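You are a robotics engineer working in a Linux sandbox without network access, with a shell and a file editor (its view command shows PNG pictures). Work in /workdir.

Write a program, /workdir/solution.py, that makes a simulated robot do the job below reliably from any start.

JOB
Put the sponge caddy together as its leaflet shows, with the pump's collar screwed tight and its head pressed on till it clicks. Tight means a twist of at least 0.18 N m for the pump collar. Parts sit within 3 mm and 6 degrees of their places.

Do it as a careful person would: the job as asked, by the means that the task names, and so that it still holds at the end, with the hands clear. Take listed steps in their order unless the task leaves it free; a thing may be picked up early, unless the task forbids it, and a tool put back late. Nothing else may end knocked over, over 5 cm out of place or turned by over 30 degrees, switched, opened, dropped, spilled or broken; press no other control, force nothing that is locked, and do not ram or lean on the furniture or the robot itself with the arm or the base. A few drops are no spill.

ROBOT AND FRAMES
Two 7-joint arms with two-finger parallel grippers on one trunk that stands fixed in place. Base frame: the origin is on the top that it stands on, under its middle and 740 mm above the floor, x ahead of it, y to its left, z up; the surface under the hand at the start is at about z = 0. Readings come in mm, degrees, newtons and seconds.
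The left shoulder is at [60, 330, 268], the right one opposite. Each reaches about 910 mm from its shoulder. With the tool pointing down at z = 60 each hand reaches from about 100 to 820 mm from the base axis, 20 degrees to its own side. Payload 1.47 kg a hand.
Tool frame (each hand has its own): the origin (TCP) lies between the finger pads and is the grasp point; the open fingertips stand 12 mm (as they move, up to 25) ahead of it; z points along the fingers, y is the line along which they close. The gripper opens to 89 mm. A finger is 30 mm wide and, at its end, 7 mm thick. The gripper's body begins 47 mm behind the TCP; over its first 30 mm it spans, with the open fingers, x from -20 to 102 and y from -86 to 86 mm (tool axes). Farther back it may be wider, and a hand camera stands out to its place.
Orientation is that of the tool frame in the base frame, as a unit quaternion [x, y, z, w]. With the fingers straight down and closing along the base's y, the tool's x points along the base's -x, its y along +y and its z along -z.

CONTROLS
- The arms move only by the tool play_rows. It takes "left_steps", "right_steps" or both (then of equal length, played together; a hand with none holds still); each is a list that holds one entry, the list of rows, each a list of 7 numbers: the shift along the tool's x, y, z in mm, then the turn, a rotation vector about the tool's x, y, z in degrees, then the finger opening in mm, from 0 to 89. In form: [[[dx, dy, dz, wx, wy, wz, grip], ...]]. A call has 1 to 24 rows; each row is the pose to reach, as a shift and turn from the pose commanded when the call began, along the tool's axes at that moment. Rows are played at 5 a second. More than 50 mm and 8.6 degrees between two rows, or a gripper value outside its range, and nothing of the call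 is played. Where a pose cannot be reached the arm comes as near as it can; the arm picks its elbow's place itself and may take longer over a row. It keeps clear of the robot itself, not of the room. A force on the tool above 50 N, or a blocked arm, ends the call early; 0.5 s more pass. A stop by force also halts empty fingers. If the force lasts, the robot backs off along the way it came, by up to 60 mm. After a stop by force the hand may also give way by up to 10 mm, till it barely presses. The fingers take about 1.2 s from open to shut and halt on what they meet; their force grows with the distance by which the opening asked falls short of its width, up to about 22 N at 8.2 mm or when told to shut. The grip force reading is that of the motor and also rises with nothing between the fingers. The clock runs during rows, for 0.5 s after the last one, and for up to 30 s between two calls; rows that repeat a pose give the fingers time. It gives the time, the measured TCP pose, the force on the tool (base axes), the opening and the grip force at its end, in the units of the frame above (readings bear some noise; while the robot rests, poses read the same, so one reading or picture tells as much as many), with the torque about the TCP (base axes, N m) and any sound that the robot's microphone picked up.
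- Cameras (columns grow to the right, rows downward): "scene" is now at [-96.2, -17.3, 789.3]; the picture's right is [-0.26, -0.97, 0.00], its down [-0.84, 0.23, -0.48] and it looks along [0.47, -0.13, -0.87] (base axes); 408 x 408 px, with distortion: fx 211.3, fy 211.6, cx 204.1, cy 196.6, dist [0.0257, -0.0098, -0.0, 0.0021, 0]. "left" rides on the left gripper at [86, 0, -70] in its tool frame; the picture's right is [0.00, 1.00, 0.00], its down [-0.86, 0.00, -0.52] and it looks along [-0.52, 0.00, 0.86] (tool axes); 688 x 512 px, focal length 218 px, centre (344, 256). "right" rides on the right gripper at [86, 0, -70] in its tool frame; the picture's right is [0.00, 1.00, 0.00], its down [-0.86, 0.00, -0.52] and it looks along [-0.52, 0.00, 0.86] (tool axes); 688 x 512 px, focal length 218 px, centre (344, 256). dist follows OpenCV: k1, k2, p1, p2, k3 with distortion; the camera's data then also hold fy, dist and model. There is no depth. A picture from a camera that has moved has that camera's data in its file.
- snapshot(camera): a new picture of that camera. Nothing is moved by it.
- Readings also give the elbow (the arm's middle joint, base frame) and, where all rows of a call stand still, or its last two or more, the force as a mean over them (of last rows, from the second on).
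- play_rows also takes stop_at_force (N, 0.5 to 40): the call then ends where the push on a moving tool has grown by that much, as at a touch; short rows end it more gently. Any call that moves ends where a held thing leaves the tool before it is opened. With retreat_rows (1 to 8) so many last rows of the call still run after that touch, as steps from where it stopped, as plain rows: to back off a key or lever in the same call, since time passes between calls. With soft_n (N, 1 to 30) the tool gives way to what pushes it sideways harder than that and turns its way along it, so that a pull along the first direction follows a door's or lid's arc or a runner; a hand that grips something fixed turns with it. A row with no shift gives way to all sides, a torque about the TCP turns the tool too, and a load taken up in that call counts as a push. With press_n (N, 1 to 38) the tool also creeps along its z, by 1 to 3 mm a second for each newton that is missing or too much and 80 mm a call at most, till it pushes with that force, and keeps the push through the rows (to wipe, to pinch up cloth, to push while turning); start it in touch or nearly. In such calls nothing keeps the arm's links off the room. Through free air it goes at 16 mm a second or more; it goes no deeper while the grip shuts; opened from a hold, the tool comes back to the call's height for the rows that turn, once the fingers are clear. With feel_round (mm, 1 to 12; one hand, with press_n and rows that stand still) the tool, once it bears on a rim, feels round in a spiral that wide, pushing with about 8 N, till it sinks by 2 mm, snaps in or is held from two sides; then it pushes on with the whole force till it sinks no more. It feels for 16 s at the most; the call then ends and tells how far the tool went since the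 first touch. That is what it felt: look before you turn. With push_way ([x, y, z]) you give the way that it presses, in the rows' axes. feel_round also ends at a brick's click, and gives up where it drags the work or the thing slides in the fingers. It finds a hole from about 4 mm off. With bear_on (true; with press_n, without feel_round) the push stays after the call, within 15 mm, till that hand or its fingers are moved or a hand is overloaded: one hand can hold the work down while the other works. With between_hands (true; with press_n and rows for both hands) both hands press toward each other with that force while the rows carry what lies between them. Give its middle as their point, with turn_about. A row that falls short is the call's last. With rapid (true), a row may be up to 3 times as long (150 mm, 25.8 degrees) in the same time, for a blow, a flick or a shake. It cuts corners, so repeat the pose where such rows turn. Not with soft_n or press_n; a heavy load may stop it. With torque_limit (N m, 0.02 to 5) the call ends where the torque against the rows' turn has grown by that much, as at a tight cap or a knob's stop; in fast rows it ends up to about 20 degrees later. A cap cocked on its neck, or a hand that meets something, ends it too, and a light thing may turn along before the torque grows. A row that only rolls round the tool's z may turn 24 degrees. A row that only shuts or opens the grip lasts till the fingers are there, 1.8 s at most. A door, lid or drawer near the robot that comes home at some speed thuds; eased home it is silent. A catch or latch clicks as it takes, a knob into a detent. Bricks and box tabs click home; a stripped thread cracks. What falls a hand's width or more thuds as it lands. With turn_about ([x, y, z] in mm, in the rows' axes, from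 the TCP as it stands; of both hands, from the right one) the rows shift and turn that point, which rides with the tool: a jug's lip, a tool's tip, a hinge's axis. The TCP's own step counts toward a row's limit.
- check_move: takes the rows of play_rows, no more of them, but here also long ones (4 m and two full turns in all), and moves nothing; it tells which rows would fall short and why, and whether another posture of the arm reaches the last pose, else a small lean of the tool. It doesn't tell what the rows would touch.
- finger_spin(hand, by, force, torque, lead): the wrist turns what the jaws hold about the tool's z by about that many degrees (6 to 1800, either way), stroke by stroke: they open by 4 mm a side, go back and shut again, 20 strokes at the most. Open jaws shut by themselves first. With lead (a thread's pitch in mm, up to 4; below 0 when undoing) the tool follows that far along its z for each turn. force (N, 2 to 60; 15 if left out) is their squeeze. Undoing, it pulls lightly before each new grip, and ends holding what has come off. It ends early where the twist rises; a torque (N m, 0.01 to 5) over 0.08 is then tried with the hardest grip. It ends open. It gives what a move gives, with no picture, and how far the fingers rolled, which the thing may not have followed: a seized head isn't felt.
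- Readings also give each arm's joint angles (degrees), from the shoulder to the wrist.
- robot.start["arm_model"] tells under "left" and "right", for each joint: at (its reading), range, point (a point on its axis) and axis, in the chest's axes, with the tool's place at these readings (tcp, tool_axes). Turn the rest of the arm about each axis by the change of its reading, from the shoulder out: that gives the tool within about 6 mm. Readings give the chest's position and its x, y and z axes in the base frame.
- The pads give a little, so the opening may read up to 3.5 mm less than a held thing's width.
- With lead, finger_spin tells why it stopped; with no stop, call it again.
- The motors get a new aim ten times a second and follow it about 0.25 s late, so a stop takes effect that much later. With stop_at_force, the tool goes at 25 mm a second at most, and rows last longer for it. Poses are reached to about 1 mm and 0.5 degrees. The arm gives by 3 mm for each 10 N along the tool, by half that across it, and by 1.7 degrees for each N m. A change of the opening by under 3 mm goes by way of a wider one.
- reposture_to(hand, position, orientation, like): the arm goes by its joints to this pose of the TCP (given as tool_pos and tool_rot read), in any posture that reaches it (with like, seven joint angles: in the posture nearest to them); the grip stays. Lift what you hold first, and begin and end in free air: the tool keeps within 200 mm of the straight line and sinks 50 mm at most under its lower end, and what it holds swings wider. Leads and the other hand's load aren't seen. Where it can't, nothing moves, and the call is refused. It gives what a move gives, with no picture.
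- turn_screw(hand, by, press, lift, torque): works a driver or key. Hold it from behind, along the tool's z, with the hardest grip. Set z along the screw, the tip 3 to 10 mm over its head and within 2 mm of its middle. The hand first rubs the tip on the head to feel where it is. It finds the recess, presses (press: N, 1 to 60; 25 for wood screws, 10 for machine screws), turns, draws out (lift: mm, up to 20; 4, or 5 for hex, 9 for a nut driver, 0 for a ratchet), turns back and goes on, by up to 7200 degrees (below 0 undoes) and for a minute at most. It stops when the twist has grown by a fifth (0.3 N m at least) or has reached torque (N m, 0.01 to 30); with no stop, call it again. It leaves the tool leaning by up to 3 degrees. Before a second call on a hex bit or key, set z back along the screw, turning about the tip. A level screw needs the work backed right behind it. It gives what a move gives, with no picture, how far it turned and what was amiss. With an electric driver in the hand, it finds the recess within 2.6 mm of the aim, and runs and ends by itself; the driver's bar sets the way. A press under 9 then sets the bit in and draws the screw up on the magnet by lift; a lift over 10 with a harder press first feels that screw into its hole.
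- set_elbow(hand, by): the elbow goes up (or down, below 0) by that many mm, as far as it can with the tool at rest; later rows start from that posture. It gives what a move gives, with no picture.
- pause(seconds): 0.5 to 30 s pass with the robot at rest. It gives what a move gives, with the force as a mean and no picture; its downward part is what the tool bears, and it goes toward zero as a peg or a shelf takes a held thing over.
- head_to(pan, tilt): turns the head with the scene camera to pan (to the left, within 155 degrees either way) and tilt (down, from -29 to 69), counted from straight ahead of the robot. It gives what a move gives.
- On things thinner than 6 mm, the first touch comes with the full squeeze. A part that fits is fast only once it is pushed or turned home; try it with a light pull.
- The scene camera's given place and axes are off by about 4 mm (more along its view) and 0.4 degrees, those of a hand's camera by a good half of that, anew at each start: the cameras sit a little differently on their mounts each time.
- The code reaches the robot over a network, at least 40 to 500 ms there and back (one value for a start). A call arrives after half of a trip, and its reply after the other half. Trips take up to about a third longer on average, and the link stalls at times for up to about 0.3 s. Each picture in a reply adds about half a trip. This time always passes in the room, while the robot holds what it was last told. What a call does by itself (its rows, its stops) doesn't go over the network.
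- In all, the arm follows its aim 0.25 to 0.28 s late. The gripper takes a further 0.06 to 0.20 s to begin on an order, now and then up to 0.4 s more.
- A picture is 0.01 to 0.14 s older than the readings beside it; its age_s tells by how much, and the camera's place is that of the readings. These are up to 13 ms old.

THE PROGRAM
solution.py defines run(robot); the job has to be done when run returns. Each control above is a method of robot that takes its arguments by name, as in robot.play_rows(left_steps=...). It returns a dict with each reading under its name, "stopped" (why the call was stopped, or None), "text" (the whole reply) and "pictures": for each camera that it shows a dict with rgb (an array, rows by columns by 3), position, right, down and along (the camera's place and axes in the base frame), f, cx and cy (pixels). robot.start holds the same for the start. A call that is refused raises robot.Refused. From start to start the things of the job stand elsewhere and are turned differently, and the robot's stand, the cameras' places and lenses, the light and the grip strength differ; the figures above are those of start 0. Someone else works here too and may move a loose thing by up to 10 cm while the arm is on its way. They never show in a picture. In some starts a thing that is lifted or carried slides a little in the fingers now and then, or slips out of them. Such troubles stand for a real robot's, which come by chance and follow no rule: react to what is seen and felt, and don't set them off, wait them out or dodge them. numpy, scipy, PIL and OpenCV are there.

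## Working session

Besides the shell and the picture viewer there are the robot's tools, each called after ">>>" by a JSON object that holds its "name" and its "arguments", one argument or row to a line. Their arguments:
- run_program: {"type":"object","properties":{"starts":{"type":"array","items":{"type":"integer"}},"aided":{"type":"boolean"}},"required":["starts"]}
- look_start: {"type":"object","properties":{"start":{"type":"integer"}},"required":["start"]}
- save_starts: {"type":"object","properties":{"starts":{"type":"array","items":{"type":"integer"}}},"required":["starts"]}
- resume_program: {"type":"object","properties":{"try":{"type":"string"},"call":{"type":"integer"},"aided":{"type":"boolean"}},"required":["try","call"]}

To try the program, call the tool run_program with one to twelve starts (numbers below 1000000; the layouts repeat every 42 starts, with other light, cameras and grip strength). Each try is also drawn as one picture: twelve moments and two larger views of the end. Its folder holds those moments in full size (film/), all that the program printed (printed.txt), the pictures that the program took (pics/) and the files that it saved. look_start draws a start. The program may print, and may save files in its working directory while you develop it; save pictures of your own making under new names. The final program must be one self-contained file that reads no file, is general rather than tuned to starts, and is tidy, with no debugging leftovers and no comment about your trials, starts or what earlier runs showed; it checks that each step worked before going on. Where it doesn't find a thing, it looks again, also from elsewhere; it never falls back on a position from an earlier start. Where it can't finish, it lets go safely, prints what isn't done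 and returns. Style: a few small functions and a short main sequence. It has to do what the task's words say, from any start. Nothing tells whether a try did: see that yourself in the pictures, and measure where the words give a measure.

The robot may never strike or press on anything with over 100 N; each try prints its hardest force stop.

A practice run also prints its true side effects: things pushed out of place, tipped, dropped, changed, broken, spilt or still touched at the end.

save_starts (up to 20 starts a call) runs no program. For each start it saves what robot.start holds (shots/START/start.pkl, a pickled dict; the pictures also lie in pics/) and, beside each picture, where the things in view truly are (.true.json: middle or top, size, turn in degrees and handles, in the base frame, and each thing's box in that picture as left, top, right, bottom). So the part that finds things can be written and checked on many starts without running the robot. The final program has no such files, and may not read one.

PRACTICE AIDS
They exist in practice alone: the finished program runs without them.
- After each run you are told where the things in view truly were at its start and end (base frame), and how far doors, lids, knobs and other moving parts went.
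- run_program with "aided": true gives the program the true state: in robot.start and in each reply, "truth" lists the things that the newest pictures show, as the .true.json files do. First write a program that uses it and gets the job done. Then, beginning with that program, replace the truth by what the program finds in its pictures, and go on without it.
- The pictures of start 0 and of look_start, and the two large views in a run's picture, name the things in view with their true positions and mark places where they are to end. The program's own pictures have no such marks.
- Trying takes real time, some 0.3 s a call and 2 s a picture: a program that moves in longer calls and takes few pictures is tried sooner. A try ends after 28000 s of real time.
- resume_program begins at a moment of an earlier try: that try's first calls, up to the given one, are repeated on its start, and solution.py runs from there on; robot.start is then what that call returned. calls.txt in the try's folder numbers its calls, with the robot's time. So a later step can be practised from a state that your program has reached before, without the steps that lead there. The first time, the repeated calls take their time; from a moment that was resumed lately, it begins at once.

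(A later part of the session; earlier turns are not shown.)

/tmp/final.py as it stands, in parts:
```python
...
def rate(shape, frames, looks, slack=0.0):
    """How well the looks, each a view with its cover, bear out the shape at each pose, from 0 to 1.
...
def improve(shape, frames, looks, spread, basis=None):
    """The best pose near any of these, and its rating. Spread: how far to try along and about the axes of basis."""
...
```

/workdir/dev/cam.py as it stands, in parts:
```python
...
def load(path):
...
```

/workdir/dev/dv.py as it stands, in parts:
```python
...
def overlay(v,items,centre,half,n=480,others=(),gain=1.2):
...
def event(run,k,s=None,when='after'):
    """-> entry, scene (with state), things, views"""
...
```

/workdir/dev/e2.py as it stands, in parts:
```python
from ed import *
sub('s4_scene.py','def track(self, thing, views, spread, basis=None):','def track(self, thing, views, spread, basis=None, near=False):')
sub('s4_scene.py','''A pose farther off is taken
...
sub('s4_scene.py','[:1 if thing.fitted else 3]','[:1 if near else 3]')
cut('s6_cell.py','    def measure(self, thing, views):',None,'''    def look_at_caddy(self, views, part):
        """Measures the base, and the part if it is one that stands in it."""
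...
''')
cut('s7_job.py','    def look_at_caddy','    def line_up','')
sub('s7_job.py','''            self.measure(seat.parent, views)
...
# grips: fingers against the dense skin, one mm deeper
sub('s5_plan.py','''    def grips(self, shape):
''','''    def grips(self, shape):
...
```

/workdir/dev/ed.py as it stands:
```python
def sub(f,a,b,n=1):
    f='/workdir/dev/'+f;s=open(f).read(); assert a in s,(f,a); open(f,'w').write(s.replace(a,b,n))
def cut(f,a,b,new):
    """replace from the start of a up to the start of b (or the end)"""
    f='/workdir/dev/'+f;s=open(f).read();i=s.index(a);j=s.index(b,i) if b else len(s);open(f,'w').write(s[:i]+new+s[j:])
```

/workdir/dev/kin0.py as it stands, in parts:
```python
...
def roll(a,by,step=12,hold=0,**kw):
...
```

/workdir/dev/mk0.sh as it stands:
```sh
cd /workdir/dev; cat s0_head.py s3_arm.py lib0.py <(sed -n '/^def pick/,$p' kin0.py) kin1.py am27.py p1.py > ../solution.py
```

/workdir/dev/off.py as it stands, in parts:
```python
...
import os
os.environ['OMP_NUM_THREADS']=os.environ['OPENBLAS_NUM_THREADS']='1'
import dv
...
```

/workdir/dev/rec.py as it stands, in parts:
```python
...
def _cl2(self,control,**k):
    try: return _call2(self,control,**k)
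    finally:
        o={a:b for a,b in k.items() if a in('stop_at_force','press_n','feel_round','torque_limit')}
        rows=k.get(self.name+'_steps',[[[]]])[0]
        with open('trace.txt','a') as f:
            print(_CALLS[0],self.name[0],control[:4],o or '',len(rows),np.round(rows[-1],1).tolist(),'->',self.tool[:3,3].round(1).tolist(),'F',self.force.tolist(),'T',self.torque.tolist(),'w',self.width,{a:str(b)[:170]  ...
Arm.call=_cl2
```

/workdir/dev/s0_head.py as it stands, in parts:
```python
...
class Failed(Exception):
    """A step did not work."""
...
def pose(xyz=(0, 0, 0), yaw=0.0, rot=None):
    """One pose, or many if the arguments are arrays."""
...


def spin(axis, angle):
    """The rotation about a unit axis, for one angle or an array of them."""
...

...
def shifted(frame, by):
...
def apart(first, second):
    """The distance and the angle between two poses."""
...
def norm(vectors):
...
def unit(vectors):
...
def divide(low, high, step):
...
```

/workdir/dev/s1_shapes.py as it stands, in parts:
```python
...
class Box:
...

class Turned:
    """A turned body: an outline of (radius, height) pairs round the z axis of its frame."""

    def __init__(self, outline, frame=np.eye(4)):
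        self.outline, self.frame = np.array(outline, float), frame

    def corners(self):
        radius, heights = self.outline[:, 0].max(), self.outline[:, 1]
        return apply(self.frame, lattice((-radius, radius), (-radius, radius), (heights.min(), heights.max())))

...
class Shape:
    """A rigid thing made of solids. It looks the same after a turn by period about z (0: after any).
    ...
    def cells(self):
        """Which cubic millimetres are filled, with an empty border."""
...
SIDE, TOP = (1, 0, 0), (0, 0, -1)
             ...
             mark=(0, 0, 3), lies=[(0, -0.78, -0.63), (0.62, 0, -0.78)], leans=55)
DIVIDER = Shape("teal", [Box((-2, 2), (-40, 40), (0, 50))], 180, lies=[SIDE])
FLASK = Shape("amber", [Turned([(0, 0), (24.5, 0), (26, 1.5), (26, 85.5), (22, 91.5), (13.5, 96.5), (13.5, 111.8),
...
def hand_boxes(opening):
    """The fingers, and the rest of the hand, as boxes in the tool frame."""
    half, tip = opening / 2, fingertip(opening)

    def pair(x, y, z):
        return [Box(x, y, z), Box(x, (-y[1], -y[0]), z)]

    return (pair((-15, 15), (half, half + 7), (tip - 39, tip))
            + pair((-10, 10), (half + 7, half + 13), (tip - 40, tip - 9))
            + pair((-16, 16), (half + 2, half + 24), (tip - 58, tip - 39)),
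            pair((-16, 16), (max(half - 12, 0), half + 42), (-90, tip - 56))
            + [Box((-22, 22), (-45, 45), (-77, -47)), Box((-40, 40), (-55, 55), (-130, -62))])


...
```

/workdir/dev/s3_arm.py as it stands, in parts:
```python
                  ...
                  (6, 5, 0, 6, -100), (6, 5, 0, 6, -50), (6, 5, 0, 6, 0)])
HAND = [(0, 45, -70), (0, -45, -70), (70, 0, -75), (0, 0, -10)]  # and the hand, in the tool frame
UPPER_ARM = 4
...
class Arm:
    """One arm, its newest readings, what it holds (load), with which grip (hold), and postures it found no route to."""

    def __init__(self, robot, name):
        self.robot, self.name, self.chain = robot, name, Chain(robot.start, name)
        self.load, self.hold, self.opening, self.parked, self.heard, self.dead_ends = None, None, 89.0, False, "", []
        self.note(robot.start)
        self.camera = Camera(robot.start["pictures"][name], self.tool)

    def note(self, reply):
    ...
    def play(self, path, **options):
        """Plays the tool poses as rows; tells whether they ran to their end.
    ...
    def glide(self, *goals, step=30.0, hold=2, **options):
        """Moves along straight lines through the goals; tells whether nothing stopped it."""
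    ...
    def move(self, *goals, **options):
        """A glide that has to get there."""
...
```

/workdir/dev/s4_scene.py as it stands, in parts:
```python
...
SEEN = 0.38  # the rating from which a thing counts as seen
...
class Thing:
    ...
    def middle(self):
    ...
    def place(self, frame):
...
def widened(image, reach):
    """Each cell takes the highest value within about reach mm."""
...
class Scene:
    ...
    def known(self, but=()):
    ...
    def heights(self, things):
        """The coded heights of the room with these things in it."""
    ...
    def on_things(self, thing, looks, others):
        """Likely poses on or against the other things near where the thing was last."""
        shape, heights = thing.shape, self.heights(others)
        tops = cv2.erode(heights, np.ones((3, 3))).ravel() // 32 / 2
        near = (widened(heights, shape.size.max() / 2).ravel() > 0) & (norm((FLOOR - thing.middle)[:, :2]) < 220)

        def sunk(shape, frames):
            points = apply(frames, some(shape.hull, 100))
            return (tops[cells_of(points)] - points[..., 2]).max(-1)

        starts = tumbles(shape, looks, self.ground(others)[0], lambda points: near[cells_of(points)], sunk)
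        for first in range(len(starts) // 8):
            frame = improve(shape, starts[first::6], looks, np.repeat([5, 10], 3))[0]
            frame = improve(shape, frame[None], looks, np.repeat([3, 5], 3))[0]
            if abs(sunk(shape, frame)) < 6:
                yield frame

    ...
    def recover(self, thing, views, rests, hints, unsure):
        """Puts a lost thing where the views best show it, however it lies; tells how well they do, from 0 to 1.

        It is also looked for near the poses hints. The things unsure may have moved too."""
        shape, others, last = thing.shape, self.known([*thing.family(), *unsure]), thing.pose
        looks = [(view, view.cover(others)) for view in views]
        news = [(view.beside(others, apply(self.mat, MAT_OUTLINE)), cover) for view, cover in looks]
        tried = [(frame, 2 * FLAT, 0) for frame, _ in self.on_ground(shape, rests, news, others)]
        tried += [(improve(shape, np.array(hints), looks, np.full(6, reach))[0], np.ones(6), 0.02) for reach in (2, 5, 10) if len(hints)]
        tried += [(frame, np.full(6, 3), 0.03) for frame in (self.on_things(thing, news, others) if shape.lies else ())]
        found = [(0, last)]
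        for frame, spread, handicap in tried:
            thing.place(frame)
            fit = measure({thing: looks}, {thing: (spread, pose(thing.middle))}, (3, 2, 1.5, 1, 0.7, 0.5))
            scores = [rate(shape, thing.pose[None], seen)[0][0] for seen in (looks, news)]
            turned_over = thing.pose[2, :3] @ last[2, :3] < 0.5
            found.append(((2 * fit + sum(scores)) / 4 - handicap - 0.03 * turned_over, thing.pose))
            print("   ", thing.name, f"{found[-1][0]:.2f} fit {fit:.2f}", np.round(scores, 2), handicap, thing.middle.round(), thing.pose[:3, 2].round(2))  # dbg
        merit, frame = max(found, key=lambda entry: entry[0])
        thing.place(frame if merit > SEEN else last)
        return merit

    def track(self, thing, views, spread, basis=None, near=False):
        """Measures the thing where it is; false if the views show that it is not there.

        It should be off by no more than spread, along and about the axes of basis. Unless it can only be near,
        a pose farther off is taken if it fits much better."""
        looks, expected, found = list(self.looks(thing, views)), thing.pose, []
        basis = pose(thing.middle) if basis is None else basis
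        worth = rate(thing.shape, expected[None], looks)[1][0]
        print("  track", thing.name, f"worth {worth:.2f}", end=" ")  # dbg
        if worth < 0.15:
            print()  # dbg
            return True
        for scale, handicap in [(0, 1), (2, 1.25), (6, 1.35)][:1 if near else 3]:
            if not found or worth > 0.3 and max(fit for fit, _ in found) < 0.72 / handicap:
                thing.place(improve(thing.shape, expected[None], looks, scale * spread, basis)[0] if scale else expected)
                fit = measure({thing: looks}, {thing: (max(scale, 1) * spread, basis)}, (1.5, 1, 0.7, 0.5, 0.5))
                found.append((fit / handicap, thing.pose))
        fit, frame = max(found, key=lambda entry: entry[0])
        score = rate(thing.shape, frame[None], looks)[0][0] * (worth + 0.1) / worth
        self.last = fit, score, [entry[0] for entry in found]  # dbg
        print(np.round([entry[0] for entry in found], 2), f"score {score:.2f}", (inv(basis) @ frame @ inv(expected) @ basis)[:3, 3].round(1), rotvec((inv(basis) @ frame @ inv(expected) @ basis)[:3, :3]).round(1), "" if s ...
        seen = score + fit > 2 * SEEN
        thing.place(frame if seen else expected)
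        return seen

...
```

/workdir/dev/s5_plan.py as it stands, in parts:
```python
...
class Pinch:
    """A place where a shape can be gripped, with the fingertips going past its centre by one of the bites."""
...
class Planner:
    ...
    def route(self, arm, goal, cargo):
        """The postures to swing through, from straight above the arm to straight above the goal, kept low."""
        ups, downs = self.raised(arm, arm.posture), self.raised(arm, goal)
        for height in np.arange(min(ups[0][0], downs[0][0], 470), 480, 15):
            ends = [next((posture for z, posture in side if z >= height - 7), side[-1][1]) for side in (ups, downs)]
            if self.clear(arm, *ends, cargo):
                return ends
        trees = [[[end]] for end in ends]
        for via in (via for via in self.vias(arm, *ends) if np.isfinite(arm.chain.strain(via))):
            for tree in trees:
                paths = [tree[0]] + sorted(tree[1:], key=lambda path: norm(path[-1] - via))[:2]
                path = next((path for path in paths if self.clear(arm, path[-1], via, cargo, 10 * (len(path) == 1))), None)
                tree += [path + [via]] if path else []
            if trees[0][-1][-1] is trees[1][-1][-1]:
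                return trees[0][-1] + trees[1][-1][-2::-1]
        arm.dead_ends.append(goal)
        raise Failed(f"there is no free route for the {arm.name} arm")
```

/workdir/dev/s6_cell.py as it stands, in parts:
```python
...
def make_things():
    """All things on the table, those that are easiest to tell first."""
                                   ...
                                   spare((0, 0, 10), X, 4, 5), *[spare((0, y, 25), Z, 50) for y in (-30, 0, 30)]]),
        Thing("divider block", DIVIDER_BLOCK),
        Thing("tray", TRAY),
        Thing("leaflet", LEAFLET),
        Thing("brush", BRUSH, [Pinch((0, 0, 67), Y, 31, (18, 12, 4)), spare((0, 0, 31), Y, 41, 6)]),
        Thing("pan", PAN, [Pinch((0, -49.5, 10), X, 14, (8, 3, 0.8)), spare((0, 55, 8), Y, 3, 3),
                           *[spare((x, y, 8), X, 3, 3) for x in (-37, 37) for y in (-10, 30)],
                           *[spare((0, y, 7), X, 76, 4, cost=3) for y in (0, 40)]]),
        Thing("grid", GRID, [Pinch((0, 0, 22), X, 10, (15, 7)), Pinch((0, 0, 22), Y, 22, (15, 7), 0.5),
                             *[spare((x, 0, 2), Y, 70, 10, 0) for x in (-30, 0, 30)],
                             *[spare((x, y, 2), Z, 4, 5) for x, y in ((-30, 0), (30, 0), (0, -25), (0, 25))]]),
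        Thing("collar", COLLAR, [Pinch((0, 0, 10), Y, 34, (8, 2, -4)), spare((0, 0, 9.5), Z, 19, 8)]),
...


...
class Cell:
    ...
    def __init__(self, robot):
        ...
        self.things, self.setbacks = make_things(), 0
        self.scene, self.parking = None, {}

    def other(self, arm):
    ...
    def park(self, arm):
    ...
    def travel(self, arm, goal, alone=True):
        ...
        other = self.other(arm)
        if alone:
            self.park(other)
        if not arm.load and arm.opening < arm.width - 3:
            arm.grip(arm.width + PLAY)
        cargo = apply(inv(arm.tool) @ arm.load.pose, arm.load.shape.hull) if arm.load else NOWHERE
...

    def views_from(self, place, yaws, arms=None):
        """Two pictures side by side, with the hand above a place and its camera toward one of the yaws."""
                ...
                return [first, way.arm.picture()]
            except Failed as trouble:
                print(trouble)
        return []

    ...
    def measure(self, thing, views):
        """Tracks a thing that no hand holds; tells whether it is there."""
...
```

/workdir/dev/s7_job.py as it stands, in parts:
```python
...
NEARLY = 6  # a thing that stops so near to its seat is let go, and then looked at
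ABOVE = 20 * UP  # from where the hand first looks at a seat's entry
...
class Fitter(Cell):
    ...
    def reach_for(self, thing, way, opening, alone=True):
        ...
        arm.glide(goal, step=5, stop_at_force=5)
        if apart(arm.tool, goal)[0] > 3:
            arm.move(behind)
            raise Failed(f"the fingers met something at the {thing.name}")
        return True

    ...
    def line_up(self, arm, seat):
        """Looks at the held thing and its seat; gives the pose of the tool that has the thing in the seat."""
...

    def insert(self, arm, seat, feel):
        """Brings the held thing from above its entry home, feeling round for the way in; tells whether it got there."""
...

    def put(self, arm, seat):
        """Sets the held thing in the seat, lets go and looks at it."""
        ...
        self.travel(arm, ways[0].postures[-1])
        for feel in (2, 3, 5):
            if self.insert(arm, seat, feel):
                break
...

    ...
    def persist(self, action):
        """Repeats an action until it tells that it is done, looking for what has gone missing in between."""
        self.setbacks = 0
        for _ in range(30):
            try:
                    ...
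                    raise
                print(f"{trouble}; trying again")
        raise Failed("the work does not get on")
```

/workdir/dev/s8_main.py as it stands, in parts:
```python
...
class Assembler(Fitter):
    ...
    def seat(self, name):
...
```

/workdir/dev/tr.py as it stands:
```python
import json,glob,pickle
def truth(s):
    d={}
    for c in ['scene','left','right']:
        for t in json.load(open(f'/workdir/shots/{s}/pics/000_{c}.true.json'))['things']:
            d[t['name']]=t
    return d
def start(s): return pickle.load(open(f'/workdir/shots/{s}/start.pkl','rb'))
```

View /workdir/dev/a.png

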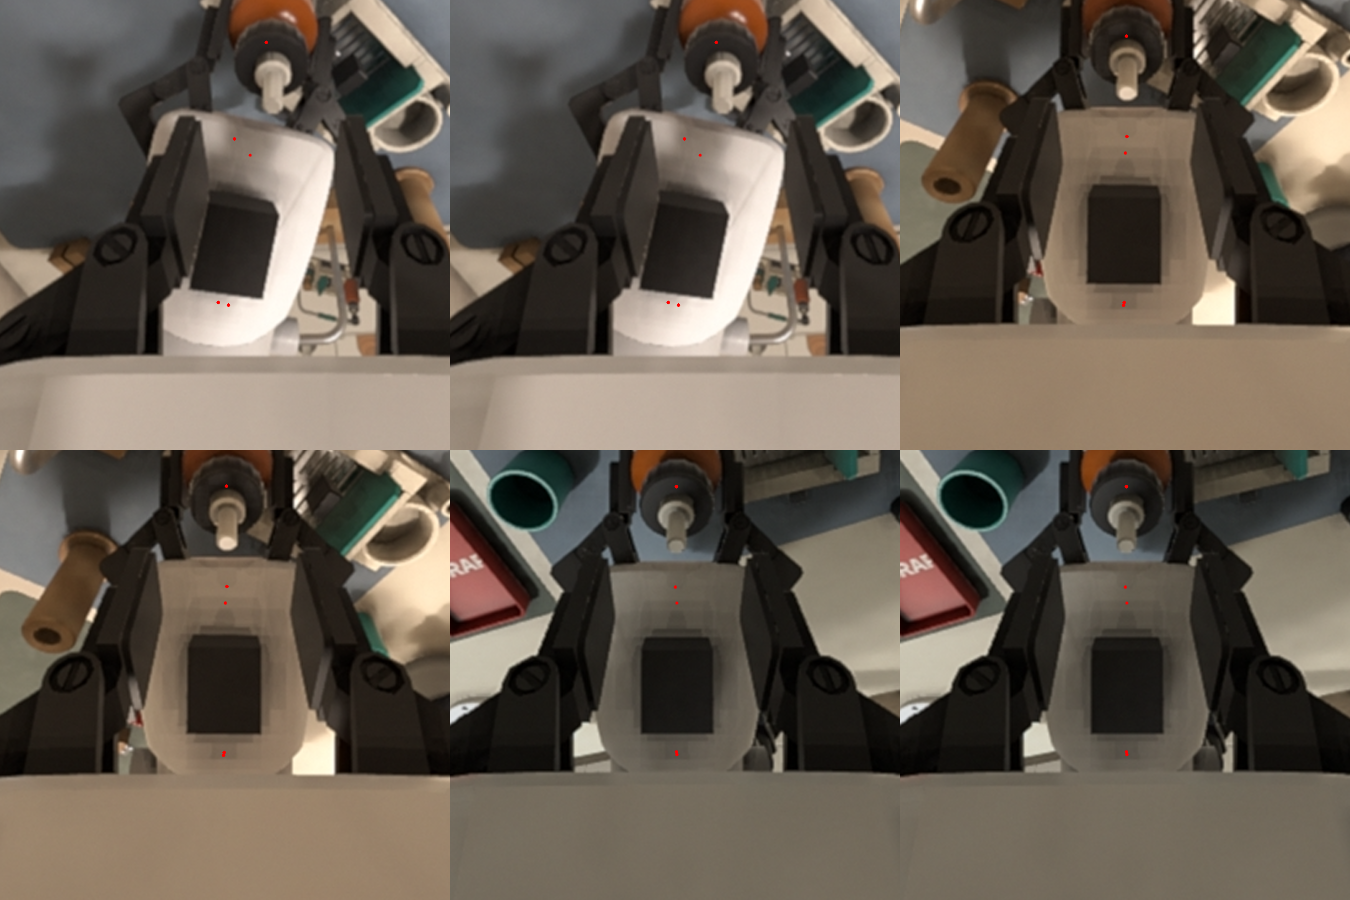

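```bash
cd /workdir/dev
python3 - <<'E'
from ed import *
sub('s1_shapes.py','''            + [Box((-22, 22), (-45, 45), (-77, -47)), Box((-40, 40), (-55, 55), (-130, -62))])''','''            + [Box((-22, 22), (-45, 45), (-77, -47)), Box((-40, 40), (-55, 55), (-130, -62)),
               Box((-78, -40), (-20, 20), (-112, -72))])''')
sub('s3_arm.py','(70, 0, -75), (0, 0, -10)]','(70, 0, -75), (-35, 0, -90), (0, 0, -10)]')
sub('s1_shapes.py','''class Turned:
''','''class Plate:
    """A flat body: a convex outline of (y, z) pairs, running anticlockwise, between two values of x."""

    def __init__(self, x, outline):
        self.faces = np.array([[(side, *point) for point in outline] for side in x], float)

    def corners(self):
        return self.faces.reshape(-1, 3)

    def holds(self, points):
        sides = np.roll(self.faces[0], -1, 0) - self.faces[0]
        within = np.all(np.cross(sides, points[..., None, :] - self.faces[0])[..., 0] > 0, -1)
        return within & (points[..., 0] > self.faces[0, 0, 0]) & (points[..., 0] < self.faces[1, 0, 0])

    def creases(self, step):
        for start, end in [*zip(self.corners(), np.roll(self.faces, -1, 1).reshape(-1, 3)), *zip(*self.faces)]:
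            along = divide(0, norm(end - start), step)
            yield start + along[:, None] * unit(end - start), np.tile(unit(end - start), (len(along), 1))

    def contours(self, eye, step):
        return ()


class Turned:
''')
sub('s1_shapes.py','''DIVIDER = Shape("teal", [Box((-2, 2), (-40, 40), (0, 50))], 180, lies=[SIDE])''','''DIVIDER = Shape("teal", [Plate((-2, 2), [(38, 0), (40, 2), (40, 44), (34, 50), (-34, 50), (-40, 44), (-40, 2), (-38, 0)])],
                180, lies=[SIDE])''')
sub('s6_cell.py','''Pinch((0, 0, 22), X, 10, (15, 7)), Pinch((0, 0, 22), Y, 22, (15, 7), 0.5)''','''Pinch((0, 0, 22), X, 12, (15, 7)), Pinch((0, 0, 22), Y, 24, (15, 7), 1)''')
cut('s4_scene.py','''        found = [(0, last)]
''','''    def track(self''','''
        def judged(frame, spread, handicap):
            thing.place(frame)
            fit = measure({thing: looks}, {thing: (spread, pose(thing.middle))}, (3, 2, 1.5, 1, 0.7, 0.5))
            scores = [rate(shape, thing.pose[None], seen)[0][0] for seen in (looks, news)]
            turned_over = thing.pose[2, :3] @ last[2, :3] < 0.5
            print("   ", thing.name, f"{(2 * fit + sum(scores)) / 4 - handicap - 0.03 * turned_over:.2f} fit {fit:.2f}", np.round(scores, 2), handicap, thing.middle.round(), thing.pose[:3, 2].round(2))  # dbg
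            return (2 * fit + sum(scores)) / 4 - handicap - 0.03 * turned_over, thing.pose, spread, handicap

        found = sorted((judged(*entry) for entry in tried), key=lambda entry: -entry[0])
        end_for_end = pose(shape.middle, rot=spin(X, 180)) @ pose(-shape.middle)
        found += [judged(frame @ end_for_end, *doubts) for _, frame, *doubts in found[:3]]
        merit, frame, *_ = max([(0, last), *found], key=lambda entry: entry[0])
        thing.place(frame if merit > SEEN else last)
        return merit

''')
# dead ends
sub('s5_plan.py','''        arm.dead_ends.append(goal)
''','')
sub('s6_cell.py','''        if alone:
            self.park(other)
        if not arm.load''','''        if alone:
            self.park(other)
        self.errand = arm, goal
        if not arm.load''')
sub('s6_cell.py','''        self.scene, self.parking = None, {}
''','''        self.scene, self.parking, self.errand = None, {}, None
''')
sub('s6_cell.py','''    def views_from(self''','''    def note_setback(self, trouble):
        """Unless a thing has gone missing, the posture that an arm last set out for is avoided from now on."""
        print(f"{trouble}; trying again")
        if self.errand and not isinstance(trouble, Missing):
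            self.errand[0].dead_ends.append(self.errand[1])
        self.errand = None

    def views_from(self''')
sub('s6_cell.py','''            except Failed as trouble:
                print(trouble)
        return []''','''            except Failed as trouble:
                self.note_setback(trouble)
        return []''')
sub('s7_job.py','''        self.setbacks = 0
        for _ in range(30):''','''        self.setbacks, self.left.dead_ends, self.right.dead_ends = 0, [], []
        for _ in range(30):''')
sub('s7_job.py','''                print(f"{trouble}; trying again")
''','''                self.note_setback(trouble)
''')
sub('s3_arm.py','and postures it found no route to."""','and postures that led nowhere."""')
# shortfall
sub('s7_job.py','''        if apart(arm.tool, goal)[0] > 3:
            arm.move(behind)
            raise Failed(f"the fingers met something at the {thing.name}")
        return True''','''        if apart(arm.tool, goal)[0] > (7 if self.setbacks else 3):
            arm.move(behind)
            raise Failed(f"the fingers met something at the {thing.name}")
        if arm.stopped:
            arm.move(arm.tool @ pose((0, 0, -1.5)))
        return True''')
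cut('s7_job.py','''    def insert(self''','''    def put(self''','''    def insert(self, arm, seat, reaches):
        """Brings the held thing from above its entry home; tells whether it got there.

        Each time it is caught, it feels round as far as the next of the reaches (0: it is lifted and aimed anew)."""
        shifts, home = seat.shifts(), self.line_up(arm, seat)
        for last, shift in zip([shifts[0] + ABOVE, *shifts], shifts):
            if not arm.glide(shifted(home, last), shifted(home, shift), step=5, stop_at_force=5):
                print("stopped before entry", (arm.tool - home)[:3, 3].round(1), arm.force)  # dbg
                return False
            home = self.line_up(arm, seat)
        outward, near = unit(shifts[-1]), NEARLY
        arm.glide(shifted(home, shifts[-1]))
        arm.heard = ""
        for reach in (*reaches, None):
            arm.glide(shifted(home, -outward * (3 + 0.45 * seat.push)), step=4, stop_at_force=seat.push)
            if not seat.clicks and (arm.tool - home)[:3, 3] @ outward > NEARLY:
                home = self.line_up(arm, seat)
            off = (arm.tool - home)[:3, 3]
            print("insert", arm.load.name, off.round(1), arm.force, bool(arm.stopped), arm.heard)  # dbg
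            if "snap" in arm.heard if seat.clicks else off @ outward < near:
                return True
            if reach is None or not seat.parent:
                return False
            if reach:
                arm.play(arm.aim[None], press_n=seat.push + 1, feel_round=reach,
                         push_way=(-outward @ arm.aim[:3, :3]).tolist())
                print("felt", (arm.tool - home)[:3, 3].round(1), arm.force, arm.heard, str(arm.stopped)[:12])  # dbg
                home, near = shifted(arm.tool, -outward * ((arm.tool - home)[:3, 3] @ outward)), 2 * NEARLY
            else:
                aside = off - outward * (off @ outward) + np.cross(outward, CHANCE.normal(0, 0.4, 3))
                home = shifted(home, -0.6 * aside.clip(-1.5, 1.5))
                arm.glide(shifted(arm.tool, 4 * outward), shifted(home, (off @ outward + 4) * outward))

''')
sub('s7_job.py','''        for feel in (2, 3, 5):
            if self.insert(arm, seat, feel):''','''        round_foot = seat.clicks or not thing.shape.period
        for reaches in [(2, 3.5), (3, 4.5), (5, 6.5)] if round_foot else [(0, 0, 0), (0, 0, 2, 3.5), (0, 3, 5)]:
            if self.insert(arm, seat, reaches):''')
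sub('rec.py',"""'w',self.width,""","""'w',self.width,'q',self.posture.round().astype(int).tolist(),""")
sub('rec.py',"""for a,b in self.said.items() if b}""","""for a,b in self.said.items() if b and 'joints allow' not in a and 'stopped ' not in a}""")
E
python3 - <<'E'
import sys;sys.path.insert(0,'/workdir/dev')
from dv import *
print(len(DIVIDER.creases[0]),DIVIDER.size,DIVIDER.cells.sum())
T=make_things()
for n,t in T.items():
    if t.pinches: print(n,len(t.grips))
E
nohup bash offall.sh > /tmp/offall.txt 2>&1 &
```

```text
204 [ 4. 80. 50.] 15824
flask 40
pot 105
rail 157
pump 125
base 56
divider 142
brush 75
pan 193
grid 228
collar 339
head 422
```

```bash
cd /workdir/dev; cat drop.py p8.py t31.py
```

```text
# ---- dev harness: forced drops, and going on after a failed step
_DROPS={}
_swing=Arm.swing
def _sw(self,posture):
    if self.load and self.load.name in _DROPS:
        share=_DROPS.pop(self.load.name)
        if share: _swing(self,self.posture+share*(posture-self.posture))
        dropped,self.load=self.load,None
        print('FORCED DROP',dropped.name,dropped.middle.round())
        self.grip(self.width+25)
        raise Missing(dropped,'slipped out of the fingers')
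    return _swing(self,posture)
Arm.swing=_sw
_ps2=Fitter.persist
_BAD=[]
def _ps3(self,action):
    name=action.args[0].name if hasattr(action,'args') else action.__name__
    needs={'pump':'flask','collar':'pump','tighten':'collar','head':'tighten','brush':'pot'}
    if needs.get(name) in _BAD: _BAD.append(name);return
    try: _ps2(self,action)
    except Exception as e:
        import traceback
        print('STEP FAILED',name,e);traceback.print_exc();_BAD.append(name)
        if name=='prepare': raise
        for t in self.things.values(): t.lost=False
        for a in self.arms:
            if a.load:
                try: self.lower(a)
                except Failed: pass
Fitter.persist=_ps3
def _pick(robot,table):
    k=int(round(sum(robot.start['left_tool_pos'])*10))
    return table[k%len(table)]

_run8=run
def run(robot):
    import os
    sets=[dict(divider=0,pump=0.4,head=0.5),dict(flask=0.3,collar=0,rail=0),dict(divider=0.5,pump=0,brush=0.5),dict(divider=0.8,flask=0.7,pot=0.3,head=0)]
    for k in range(9):
        try: os.mkdir(f'/tmp/dropslot{k}');break
        except OSError: pass
    _DROPS.update(sets[k%4]);print('DROPS',_DROPS)
    _run8(robot)
"""offline: part lies somewhere in some rest after a drop; can it be fitted?  args: seed count [part] [-v]"""
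import sys
from off import *
import off
def trial(s,name,ri,rng,verbose=False):
    off._S[0]=s;f=F2(s);f.s=s;f.held={};buf=io.StringIO();t=time.time();res='ok'
    cell=Assembler(f)
    with contextlib.redirect_stdout(buf):
        cell.get_bearings();cell.take_stock()
        site=pickle.load(open(f'/tmp/site{s}.pkl','rb')) if os.path.exists(f'/tmp/site{s}.pkl') else None
        if site is None:
            cell.persist(cell.prepare);cell.persist(partial(cell.advance,cell.things['pan'],cell.seat('pan')))
            site={n:t_.pose for n,t_ in cell.things.items()};pickle.dump(site,open(f'/tmp/site{s}.pkl','wb'))
            return trial(s,name,ri,rng,verbose)
        for n,p in site.items(): cell.things[n].pose=p
        for n in LEAFLET_STEPS:
            if n==name: break
            cell.seat(n).receive(cell.things[n])
        th=cell.things[name];a,b=th.middle,cell.things['base'].middle
        if name=='pan': a=apply(layout(s)['pan'],PAN.middle)[0]
        tops=widened(cell.scene.heights(cell.scene.known([th])),2).ravel()
        for _ in range(2000):
            p=(a+rng.uniform()*(b-a)+rng.normal(size=3)*45)*(1,1,0);rest=th.shape.rests[ri]
            fr=pose(p,rng.uniform(0,360))@shifted(rest,-apply(rest,th.shape.middle)[0]*(1,1,0))
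            if not tops[cells_of(apply(fr,th.shape.hull))].any(): break
        th.pose=fr;th.seat=cell.seat(name)
        for arm in cell.arms: cell.park(arm)
    buf=io.StringIO()
    try:
        with contextlib.redirect_stdout(buf):
            cell.persist(partial(cell.advance,th,cell.seat(name)))
    except Failed as e: res='FAILED '+str(e)
    except Exception: res='CRASH '+' | '.join(l.strip() for l in traceback.format_exc().split('\n') if l.startswith('  File') or 'Error' in l)[-260:]
    L=buf.getvalue().split('\n')
    if verbose: print('\n'.join(l for l in L if l.strip() and not l.startswith(('    settle','gripped','insert'))))
    ev=[l.split()[1]+('T' if ' table ' in l else '')+':'+l.split('cost ')[1].split()[0] if l.startswith('plan') else '!'+l[:-14][-22:] for l in L if l.startswith('plan') or 'trying again' in l]
    gap=CELL*cv2.distanceTransform(np.uint8(tops==0).reshape(CELLS),cv2.DIST_L2,5).ravel()[cells_of(apply(fr,th.shape.hull))].min()
    print(name,ri,f'L{s}',res,f'{time.time()-t:.0f}s',apply(fr,th.shape.middle)[0,:2].round(),f'gap {gap:.0f}',' '.join(ev[:9]),flush=True)
if __name__=='__main__':
    v='-v' in sys.argv;A=[a for a in sys.argv[1:] if a!='-v']
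    cases=[(n,i) for n in LEAFLET_STEPS for i in range(len(make_things()[n].shape.rests)) if not(i==0 and n in HOLDERS)]
    for seed in map(int,A[0].split(',')):
        for k,(n,i) in enumerate(cases):
            if len(A)>1 and not(n in A[1:] or f'{n}{i}' in A[1:]): continue
            print(seed,end=' ');trial([16,18,19,21,22,23,7,12][(seed+k)%8],n,i,np.random.default_rng(seed*100+k),v)
```

```bash
cd /workdir/dev; sed -n 42,95p dv.py; python3 - <<'E'
import pickle,glob
for d in sorted(glob.glob('/workdir/runs/0[23][0-9]_start*')):
    L=[]
    for f in sorted(glob.glob(d+'/e*.pkl')):
        try:e=pickle.load(open(f,'rb'))
        except Exception: continue
        if e['kind']=='recover': L.append(f"{f[-7:-4]}:{e['thing']}({len(e['views'])}){e['result']:.2f}")
    if L: print(d[14:],' '.join(L))
E
```

```text
def survey_views(run,s,count=8):
    d=run_dir(run,s);cm=cams(s)
    fs=[f[:-4] for f in sorted(glob.glob(d+'/pics/*.png')) if '000_' not in f and 'scene' not in f][:count]
    return cm,[View(load(f),cm[f.split('_')[-1]],89) for f in fs]
class A_:
    def __init__(s,st,name,cam): s.name,s.camera,s.chain,s.load=name,cam,Chain(st,name),None
def offline_scene(run,s):
    cm,views=survey_views(run,s);st=tr.start(s)
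    things=make_things();sc=Scene([A_(st,h,cm[h]) for h in cm],list(things.values()),room(s))
    return sc,things,views
def err(th,T):
    f=th.shape.twin(th.pose,T);return np.append((f-T)[:3,3],yaw_of(inv(T)@f)).round(1)

def rdir(run,s=None): return sorted(glob.glob(f'/workdir/runs/{run:03d}_start{"*" if s is None else s}'))[0]
def loadview(d,n,errors):
    r=pickle.load(open(f'{d}/v{n:03d}.pkl','rb'));c=Camera.__new__(Camera);c.mount,c.table_shade,c.error=r['mount'],r['shade'],errors[r['hand']].copy()
    F=r['stated'];v=View(dict(position=F[:3,3],right=F[:3,0],down=F[:3,1],along=F[:3,2],f=r['focal'],cx=r['centre'][0]+.5,cy=r['centre'][1]+.5,rgb=cv2.imdecode(r['rgb'],1)),c,r['opening']);v.hand=r['hand'];v.number=n
    return v
def event(run,k,s=None,when='after'):
    """-> entry, scene (with state), things, views"""
    d=rdir(run,s);e=pickle.load(open(f'{d}/e{k:03d}.pkl','rb'));st=e[when];s=int(d.split('start')[-1])
    views=[loadview(d,n,st['errors']) for n in e['views']];cm=cams(s%42)
    for v in views: cm[v.hand]=v.camera
    for v in views: v.camera=cm[v.hand]
    for h in cm: cm[h].error=st['errors'][h].copy()
    things=make_things();sc=Scene([A_(tr.start(s%42),h,cm[h]) for h in cm],list(things.values()),st['mat'])
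    for n,(p,f) in st['poses'].items():
        if n in things: things[n].pose,things[n].fitted=p,f
    return e,sc,things,views
def show(run,ks,s=None,n=520,half=None,when='after',cols=3,gain=1.2):
    ims=[]
    for k in ks:
        e,sc,th,vs=event(run,k,s,when);t=th[e['thing']]
        im=overlay(vs[-1],[(t.shape,t.pose)],t.middle,half or norm(t.shape.size)*0.62,n,[(o.shape,o.pose) for o in sc.known([t])],gain)
        cv2.putText(im,f"{k} {t.name}",(5,20),0,0.6,(255,255,0),2);ims.append(im)
    while len(ims)%cols: ims.append(ims[0]*0)
    cv2.imwrite('/workdir/dev/a.png',np.vstack([np.hstack(ims[i:i+cols]) for i in range(0,len(ims),cols)])[...,::-1])
032_start101 029:pan(6)0.48 032:pan(6)0.47 033:pan(14)0.54
032_start106 022:base(6)0.62
036_start108 035:divider(6)0.62 055:pump(6)0.41 056:pump(14)0.40
036_start109 041:divider(6)0.54 050:pump(6)0.53 089:head(6)0.53
036_start110 043:flask(6)0.52 070:collar(6)0.54 128:rail(6)0.21 129:rail(14)0.21 130:rail(14)0.17 131:rail(16)0.19 132:rail(6)0.24 133:rail(14)0.24 134:rail(14)0.25 135:rail(16)0.23 136:rail(6)0.23 137:rail(14)0.22 138:rail(14)0.23 139:rail(16)0.19 140:rail(6)0.22 141:rail(14)0.20 142:rail(14)0.22 143:rail(16)0.23 144:rail(6)0.21 145:rail(14)0.20 146:rail(14)0.21 147:rail(16)0.15 148:rail(6)0.27 149:rail(14)0.22 150:rail(14)0.22 151:rail(16)0.23 152:rail(6)0.27 153:rail(14)0.16 154:rail(14)0.23 155:rail(16)0.24
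036_start111 050:divider(6)0.51 065:flask(6)0.34 066:flask(14)0.31 067:flask(14)0.31 068:flask(16)0.34 069:flask(6)0.35 070:flask(14)0.34 071:flask(14)0.31 072:flask(16)0.32 073:flask(6)0.35 074:flask(14)0.34 075:flask(14)0.35 076:flask(16)0.34 077:flask(6)0.33 078:flask(14)0.34 079:flask(14)0.34 080:flask(16)0.35 081:flask(6)0.34 082:flask(14)0.33 083:flask(14)0.32 084:flask(16)0.34 085:flask(6)0.34 086:flask(14)0.35 087:flask(14)0.33 088:flask(16)0.33 089:flask(6)0.33 090:flask(14)0.34 091:flask(14)0.35 092:flask(16)0.36 094:pot(6)0.65 115:flask(6)0.35 116:flask(14)0.17 117:flask(14)0.33 118:flask(16)0.35 119:flask(6)0.40 120:flask(14)0.34 121:flask(14)0.33 122:flask(16)0.34 123:flask(6)0.35 124:flask(14)0.33 125:flask(14)0.31 126:flask(16)0.42
```

```bash
cd /workdir/dev; cat > t47.py <<'E'
"""replay recover events: run start k ..."""
import os
os.environ['OMP_NUM_THREADS']=os.environ['OPENBLAS_NUM_THREADS']='1'
from dv import *
def replay(run,s,k):
    e,sc,th,vs=event(run,k,s,'before');t=th[e['thing']];rests,hints,_=e['args']
    for n in LEAFLET_STEPS:
        if th[n].fitted: th[LEAFLET_STEPS[n][0]].contents+=(th[n],)
    t0=time.time();m=sc.recover(t,vs,rests,hints,[th[HOLDERS[t.name][0]]] if t.name in HOLDERS else [])
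    print('==',run,s,k,t.name,round(m,2),'was',round(e['result'],2),t.middle.round(),t.pose[:3,2].round(2),f'{time.time()-t0:.0f}s',flush=True)
    return sc,t,vs
if __name__=='__main__':
    ims=[]
    for a in sys.argv[1:]:
        sc,t,vs=replay(*map(int,a.split('/')))
        for v in vs[:6:2]:
            ims.append(overlay(v,[(t.shape,t.pose)],t.middle,norm(t.shape.size)*0.8,400,[(o.shape,o.pose) for o in sc.known([t])],1.2))
    cv2.imwrite('/workdir/dev/a.png',np.vstack([np.hstack(ims[i:i+3]) for i in range(0,len(ims),3)])[...,::-1])
E
python3 t47.py 36/111/65 36/108/35 36/109/41 | cut -c1-150; cat /tmp/offall.txt
```

```text
    flask 0.10 fit 0.12 [0.08 0.1 ] 0 [176. 125.  56.] [-0.  0.  1.]
    flask 0.15 fit 0.18 [0.18 0.18] 0 [110. 262.  26.] [-0.12  0.99  0.  ]
    flask 0.15 fit 0.27 [0.11 0.01] 0.02 [401. -37.  86.] [ 0.05 -0.04  1.  ]
    flask 0.12 fit 0.23 [0.11 0.  ] 0.02 [390. -40.  83.] [-0.27 -0.07  0.96]
    flask 0.13 fit 0.21 [0.16 0.01] 0.02 [373. -43.  66.] [-0.55 -0.19  0.81]
    flask 0.36 fit 0.39 [0.48 0.42] 0.03 [459. -96.  77.] [-0.87 -0.25  0.42]
    flask 0.34 fit 0.31 [0.44 0.39] 0.03 [462. -95.  77.] [-0.78 -0.22  0.58]
    flask 0.21 fit 0.27 [0.3  0.25] 0.03 [459. -96.  77.] [ 0.88  0.25 -0.41]
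    flask 0.21 fit 0.26 [0.29 0.26] 0.03 [462. -95.  77.] [ 0.78  0.22 -0.59]
    flask 0.10 fit 0.17 [0.1 0.1] 0 [110. 262.  26.] [ 0.13 -0.99 -0.  ]
== 36 111 65 flask 0.36 was 0.34 [ 422. -109.  147.] [0. 0. 1.] 26s
    divider 0.34 fit 0.35 [0.32 0.32] 0 [629. -31.  30.] [ 0. -0.  1.]
    divider 0.65 fit 0.66 [0.71 0.71] 0 [ 437. -451.    2.] [-0.91 -0.42 -0.  ]
    divider 0.22 fit 0.35 [0.19 0.08] 0.02 [ 376. -275.   67.] [-0.04 -0.04  1.  ]
    divider 0.24 fit 0.39 [0.19 0.08] 0.02 [ 375. -290.   69.] [-0.14  0.06  0.99]
    divider 0.22 fit 0.31 [0.25 0.08] 0.02 [ 354. -287.   59.] [-0.54  0.08  0.84]
    divider 0.63 fit 0.66 [0.71 0.71] 0.03 [ 437. -451.    2.] [-0.91 -0.42  0.  ]
    divider 0.59 fit 0.64 [0.67 0.67] 0.03 [ 437. -451.    2.] [ 0.91  0.42 -0.05]
    divider 0.58 fit 0.60 [0.67 0.67] 0.03 [ 437. -451.    2.] [0.91 0.42 0.01]
    divider 0.59 fit 0.64 [0.67 0.67] 0.03 [ 437. -451.    2.] [ 0.91  0.42 -0.05]
    divider 0.63 fit 0.67 [0.71 0.71] 0.03 [ 437. -451.    2.] [-0.91 -0.42  0.02]
    divider 0.58 fit 0.60 [0.67 0.67] 0.03 [ 437. -451.    3.] [0.91 0.42 0.02]
    divider 0.61 fit 0.61 [0.67 0.67] 0 [ 437. -451.    2.] [0.91 0.42 0.  ]
    divider 0.59 fit 0.64 [0.67 0.67] 0.03 [ 437. -451.    2.] [ 0.91  0.42 -0.05]
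    divider 0.59 fit 0.64 [0.67 0.67] 0.03 [ 437. -451.    2.] [ 0.91  0.42 -0.05]
== 36 108 35 divider 0.65 was 0.62 [ 437. -451.    2.] [-0.91 -0.42 -0.  ] 27s
    divider 0.53 fit 0.56 [0.51 0.51] 0 [ 455. -379.   30.] [-0. -0.  1.]
    divider 0.26 fit 0.26 [0.31 0.31] 0 [ 462. -376.    2.] [0.43 0.9  0.  ]
    divider 0.23 fit 0.37 [0.16 0.11] 0.02 [ 293. -217.   59.] [-0.03  0.05  1.  ]
    divider 0.27 fit 0.43 [0.2  0.12] 0.02 [ 295. -218.   53.] [-0.01  0.05  1.  ]
    divider 0.26 fit 0.41 [0.3  0.01] 0.02 [ 277. -234.   27.] [0.03 0.04 1.  ]
    divider 0.54 fit 0.63 [0.57 0.57] 0.03 [ 456. -376.   30.] [ 0.05  0.09 -0.99]
    divider 0.34 fit 0.37 [0.42 0.42] 0.03 [ 451. -386.   25.] [-0.13 -0.37 -0.92]
    divider 0.54 fit 0.63 [0.57 0.57] 0.03 [ 456. -376.   30.] [ 0.05  0.1  -0.99]
    divider 0.54 fit 0.63 [0.57 0.57] 0.03 [ 456. -376.   30.] [ 0.05  0.1  -0.99]
    divider 0.58 fit 0.67 [0.55 0.55] 0.03 [ 456. -376.   30.] [-0.05 -0.1   0.99]
    divider 0.58 fit 0.67 [0.55 0.55] 0.03 [ 456. -376.   30.] [-0.05 -0.1   0.99]
    divider 0.58 fit 0.67 [0.55 0.55] 0.03 [ 456. -376.   30.] [-0.05 -0.1   0.99]
== 36 109 41 divider 0.58 was 0.54 [ 456. -376.   30.] [-0.05 -0.1   0.99] 20s
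```

View /workdir/dev/a.png

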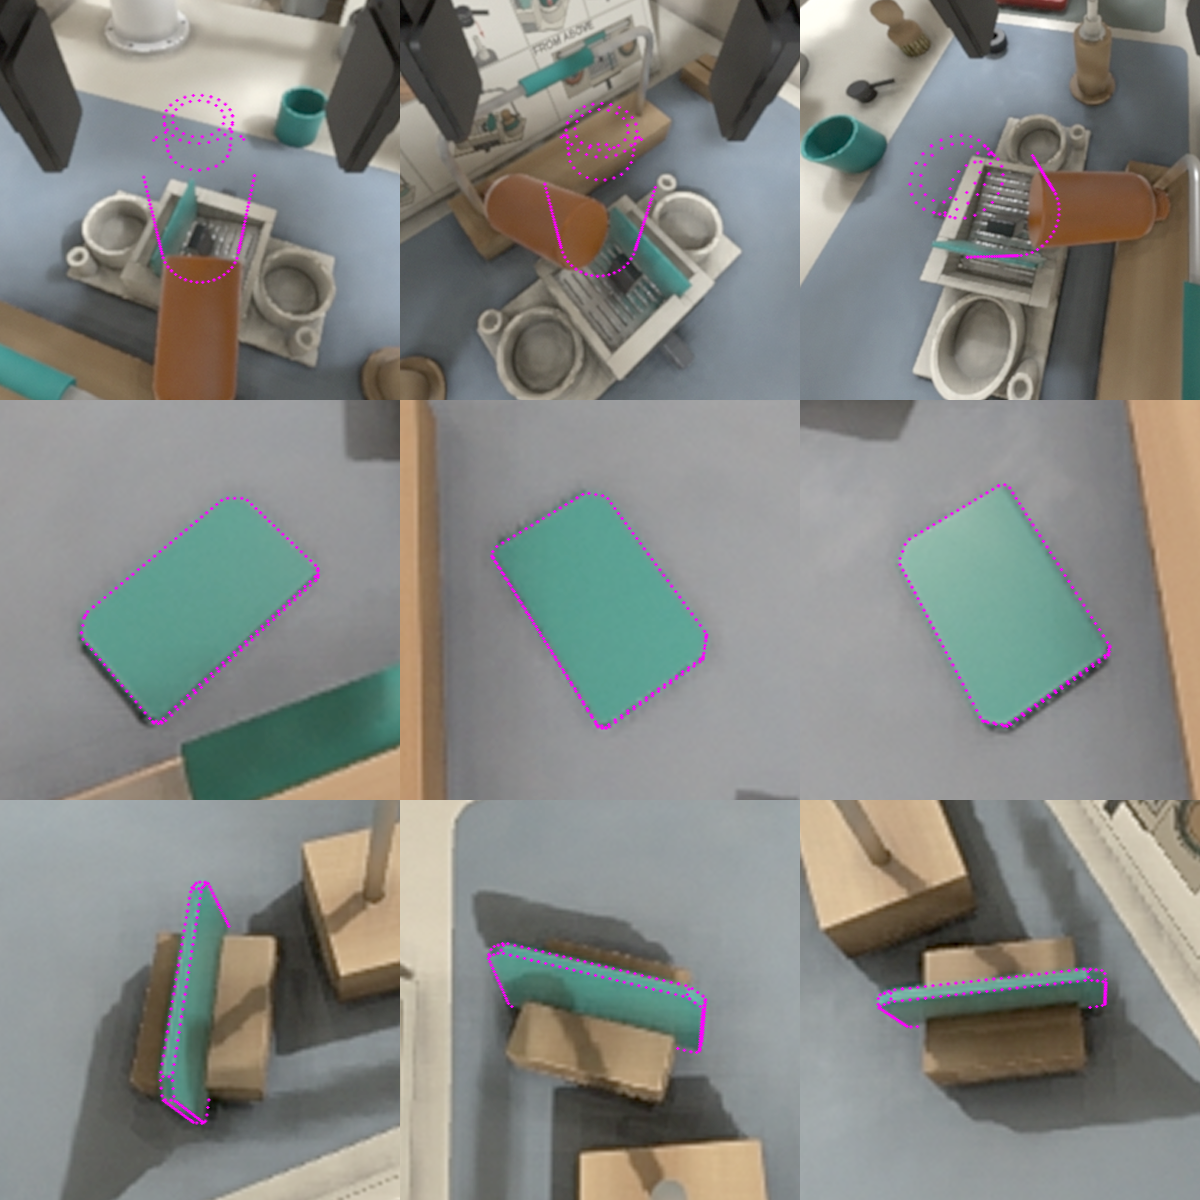

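```bash
cd /workdir/dev; python3 - <<'E'
from ed import *
sub('s4_scene.py','''        shape, heights = thing.shape, self.heights(others)
''','''        shape, heights = thing.shape, self.heights([other for other in others if other.shape is not RAIL])
''')
sub('s4_scene.py','''        found += [judged(frame @ end_for_end, *doubts) for _, frame, *doubts in found[:3]]
''','''        found += [judged(improve(shape, (frame @ end_for_end)[None], looks, 3 * spread)[0], spread, handicap)
                  for _, frame, spread, handicap in found[:3]]
''')
E
python3 t47.py 36/111/65 36/109/89 36/108/55 | cut -c1-150; cat /tmp/offall.txt; ls -t /tmp/off_*.txt | head -3
```

```text
    flask 0.10 fit 0.12 [0.08 0.1 ] 0 [176. 125.  56.] [-0.  0.  1.]
    flask 0.15 fit 0.18 [0.18 0.18] 0 [110. 262.  26.] [-0.12  0.99  0.  ]
    flask 0.15 fit 0.27 [0.11 0.01] 0.02 [401. -37.  86.] [ 0.05 -0.04  1.  ]
    flask 0.12 fit 0.23 [0.11 0.  ] 0.02 [390. -40.  83.] [-0.27 -0.07  0.96]
    flask 0.13 fit 0.21 [0.16 0.01] 0.02 [373. -43.  66.] [-0.55 -0.19  0.81]
    flask 0.46 fit 0.49 [0.61 0.49] 0.03 [478. -90.  69.] [ 0.89  0.25 -0.39]
    flask 0.45 fit 0.48 [0.6  0.49] 0.03 [478. -90.  69.] [ 0.88  0.25 -0.39]
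    flask 0.41 fit 0.40 [0.6 0.5] 0.03 [477. -91.  67.] [ 0.88  0.25 -0.41]
    flask 0.46 fit 0.49 [0.61 0.49] 0.03 [478. -90.  69.] [ 0.88  0.25 -0.39]
    flask 0.46 fit 0.49 [0.61 0.49] 0.03 [478. -90.  69.] [ 0.88  0.25 -0.39]
    flask 0.46 fit 0.49 [0.61 0.49] 0.03 [478. -90.  69.] [ 0.89  0.25 -0.39]
    flask 0.29 fit 0.23 [0.42 0.38] 0.03 [476. -91.  68.] [-0.8  -0.18  0.58]
    flask 0.34 fit 0.36 [0.49 0.42] 0.03 [458. -96.  76.] [-0.86 -0.24  0.46]
    flask 0.26 fit 0.25 [0.42 0.37] 0.03 [474. -92.  65.] [-0.93 -0.24  0.28]
== 36 111 65 flask 0.46 was 0.34 [478. -90.  69.] [ 0.89  0.25 -0.39] 25s
    head 0.45 fit 0.44 [0.48 0.44] 0 [ 418. -114.   10.] [ 0. -0.  1.]
    head 0.33 fit 0.40 [0.34 0.3 ] 0 [ 412. -121.    9.] [-0.89 -0.42  0.16]
    head 0.31 fit 0.37 [0.31 0.29] 0 [ 408. -121.   10.] [ 0.99 -0.03  0.16]
    head 0.53 fit 0.58 [0.54 0.52] 0 [ 420. -108.   10.] [ 0. -0. -1.]
    head 0.16 fit 0.29 [0.12 0.03] 0.02 [ 338. -142.  161.] [ 0.04 -0.06  1.  ]
    head 0.18 fit 0.31 [0.14 0.04] 0.02 [ 347. -147.  163.] [-0.04 -0.1   0.99]
    head 0.25 fit 0.38 [0.3  0.03] 0.02 [ 343. -141.  122.] [0.02 0.33 0.94]
    head 0.41 fit 0.46 [0.48 0.46] 0.03 [396. -98.  10.] [-0.01 -0.02 -1.  ]
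    head 0.38 fit 0.42 [0.48 0.45] 0.03 [402. -94.  10.] [-0.03  0.01 -1.  ]
    head 0.43 fit 0.44 [0.44 0.4 ] 0 [ 419. -110.   10.] [-0.  0.  1.]
    head 0.54 fit 0.59 [0.56 0.52] 0 [ 418. -114.   10.] [-0.  0. -1.]
    head 0.43 fit 0.46 [0.48 0.43] 0.03 [ 393. -105.    7.] [-0.16 -0.07  0.99]
== 36 109 89 head 0.54 was 0.53 [ 418. -114.   10.] [-0.  0. -1.] 32s
    pump 0.41 fit 0.45 [0.38 0.37] 0 [ 414. -177.   76.] [ 0. -0.  1.]
    pump 0.17 fit 0.13 [0.28 0.28] 0 [538.  97.  10.] [ 0.1  -0.99  0.11]
    pump 0.16 fit 0.26 [0.16 0.04] 0.02 [ 281. -244.   94.] [-0.1  -0.02  0.99]
    pump 0.15 fit 0.15 [0.21 0.16] 0.02 [ 262. -243.  128.] [0.09 0.   1.  ]
    pump 0.17 fit 0.20 [0.22 0.15] 0.02 [ 259. -243.  124.] [0.32 0.07 0.94]
    pump 0.15 fit 0.23 [0.13 0.12] 0 [ 425. -174.   76.] [ 0.  0. -1.]
    pump 0.13 fit 0.18 [0.2  0.15] 0.02 [ 258. -242.  121.] [-0.53  0.04 -0.85]
    pump 0.18 fit 0.13 [0.3 0.3] 0 [539. 102.  10.] [ 0.18  0.98 -0.11]
== 36 108 55 pump 0.41 was 0.41 [ 414. -177.   76.] [ 0. -0.  1.] 23s
/tmp/off_8.txt
/tmp/off_7.txt
/tmp/off_6.txt
```

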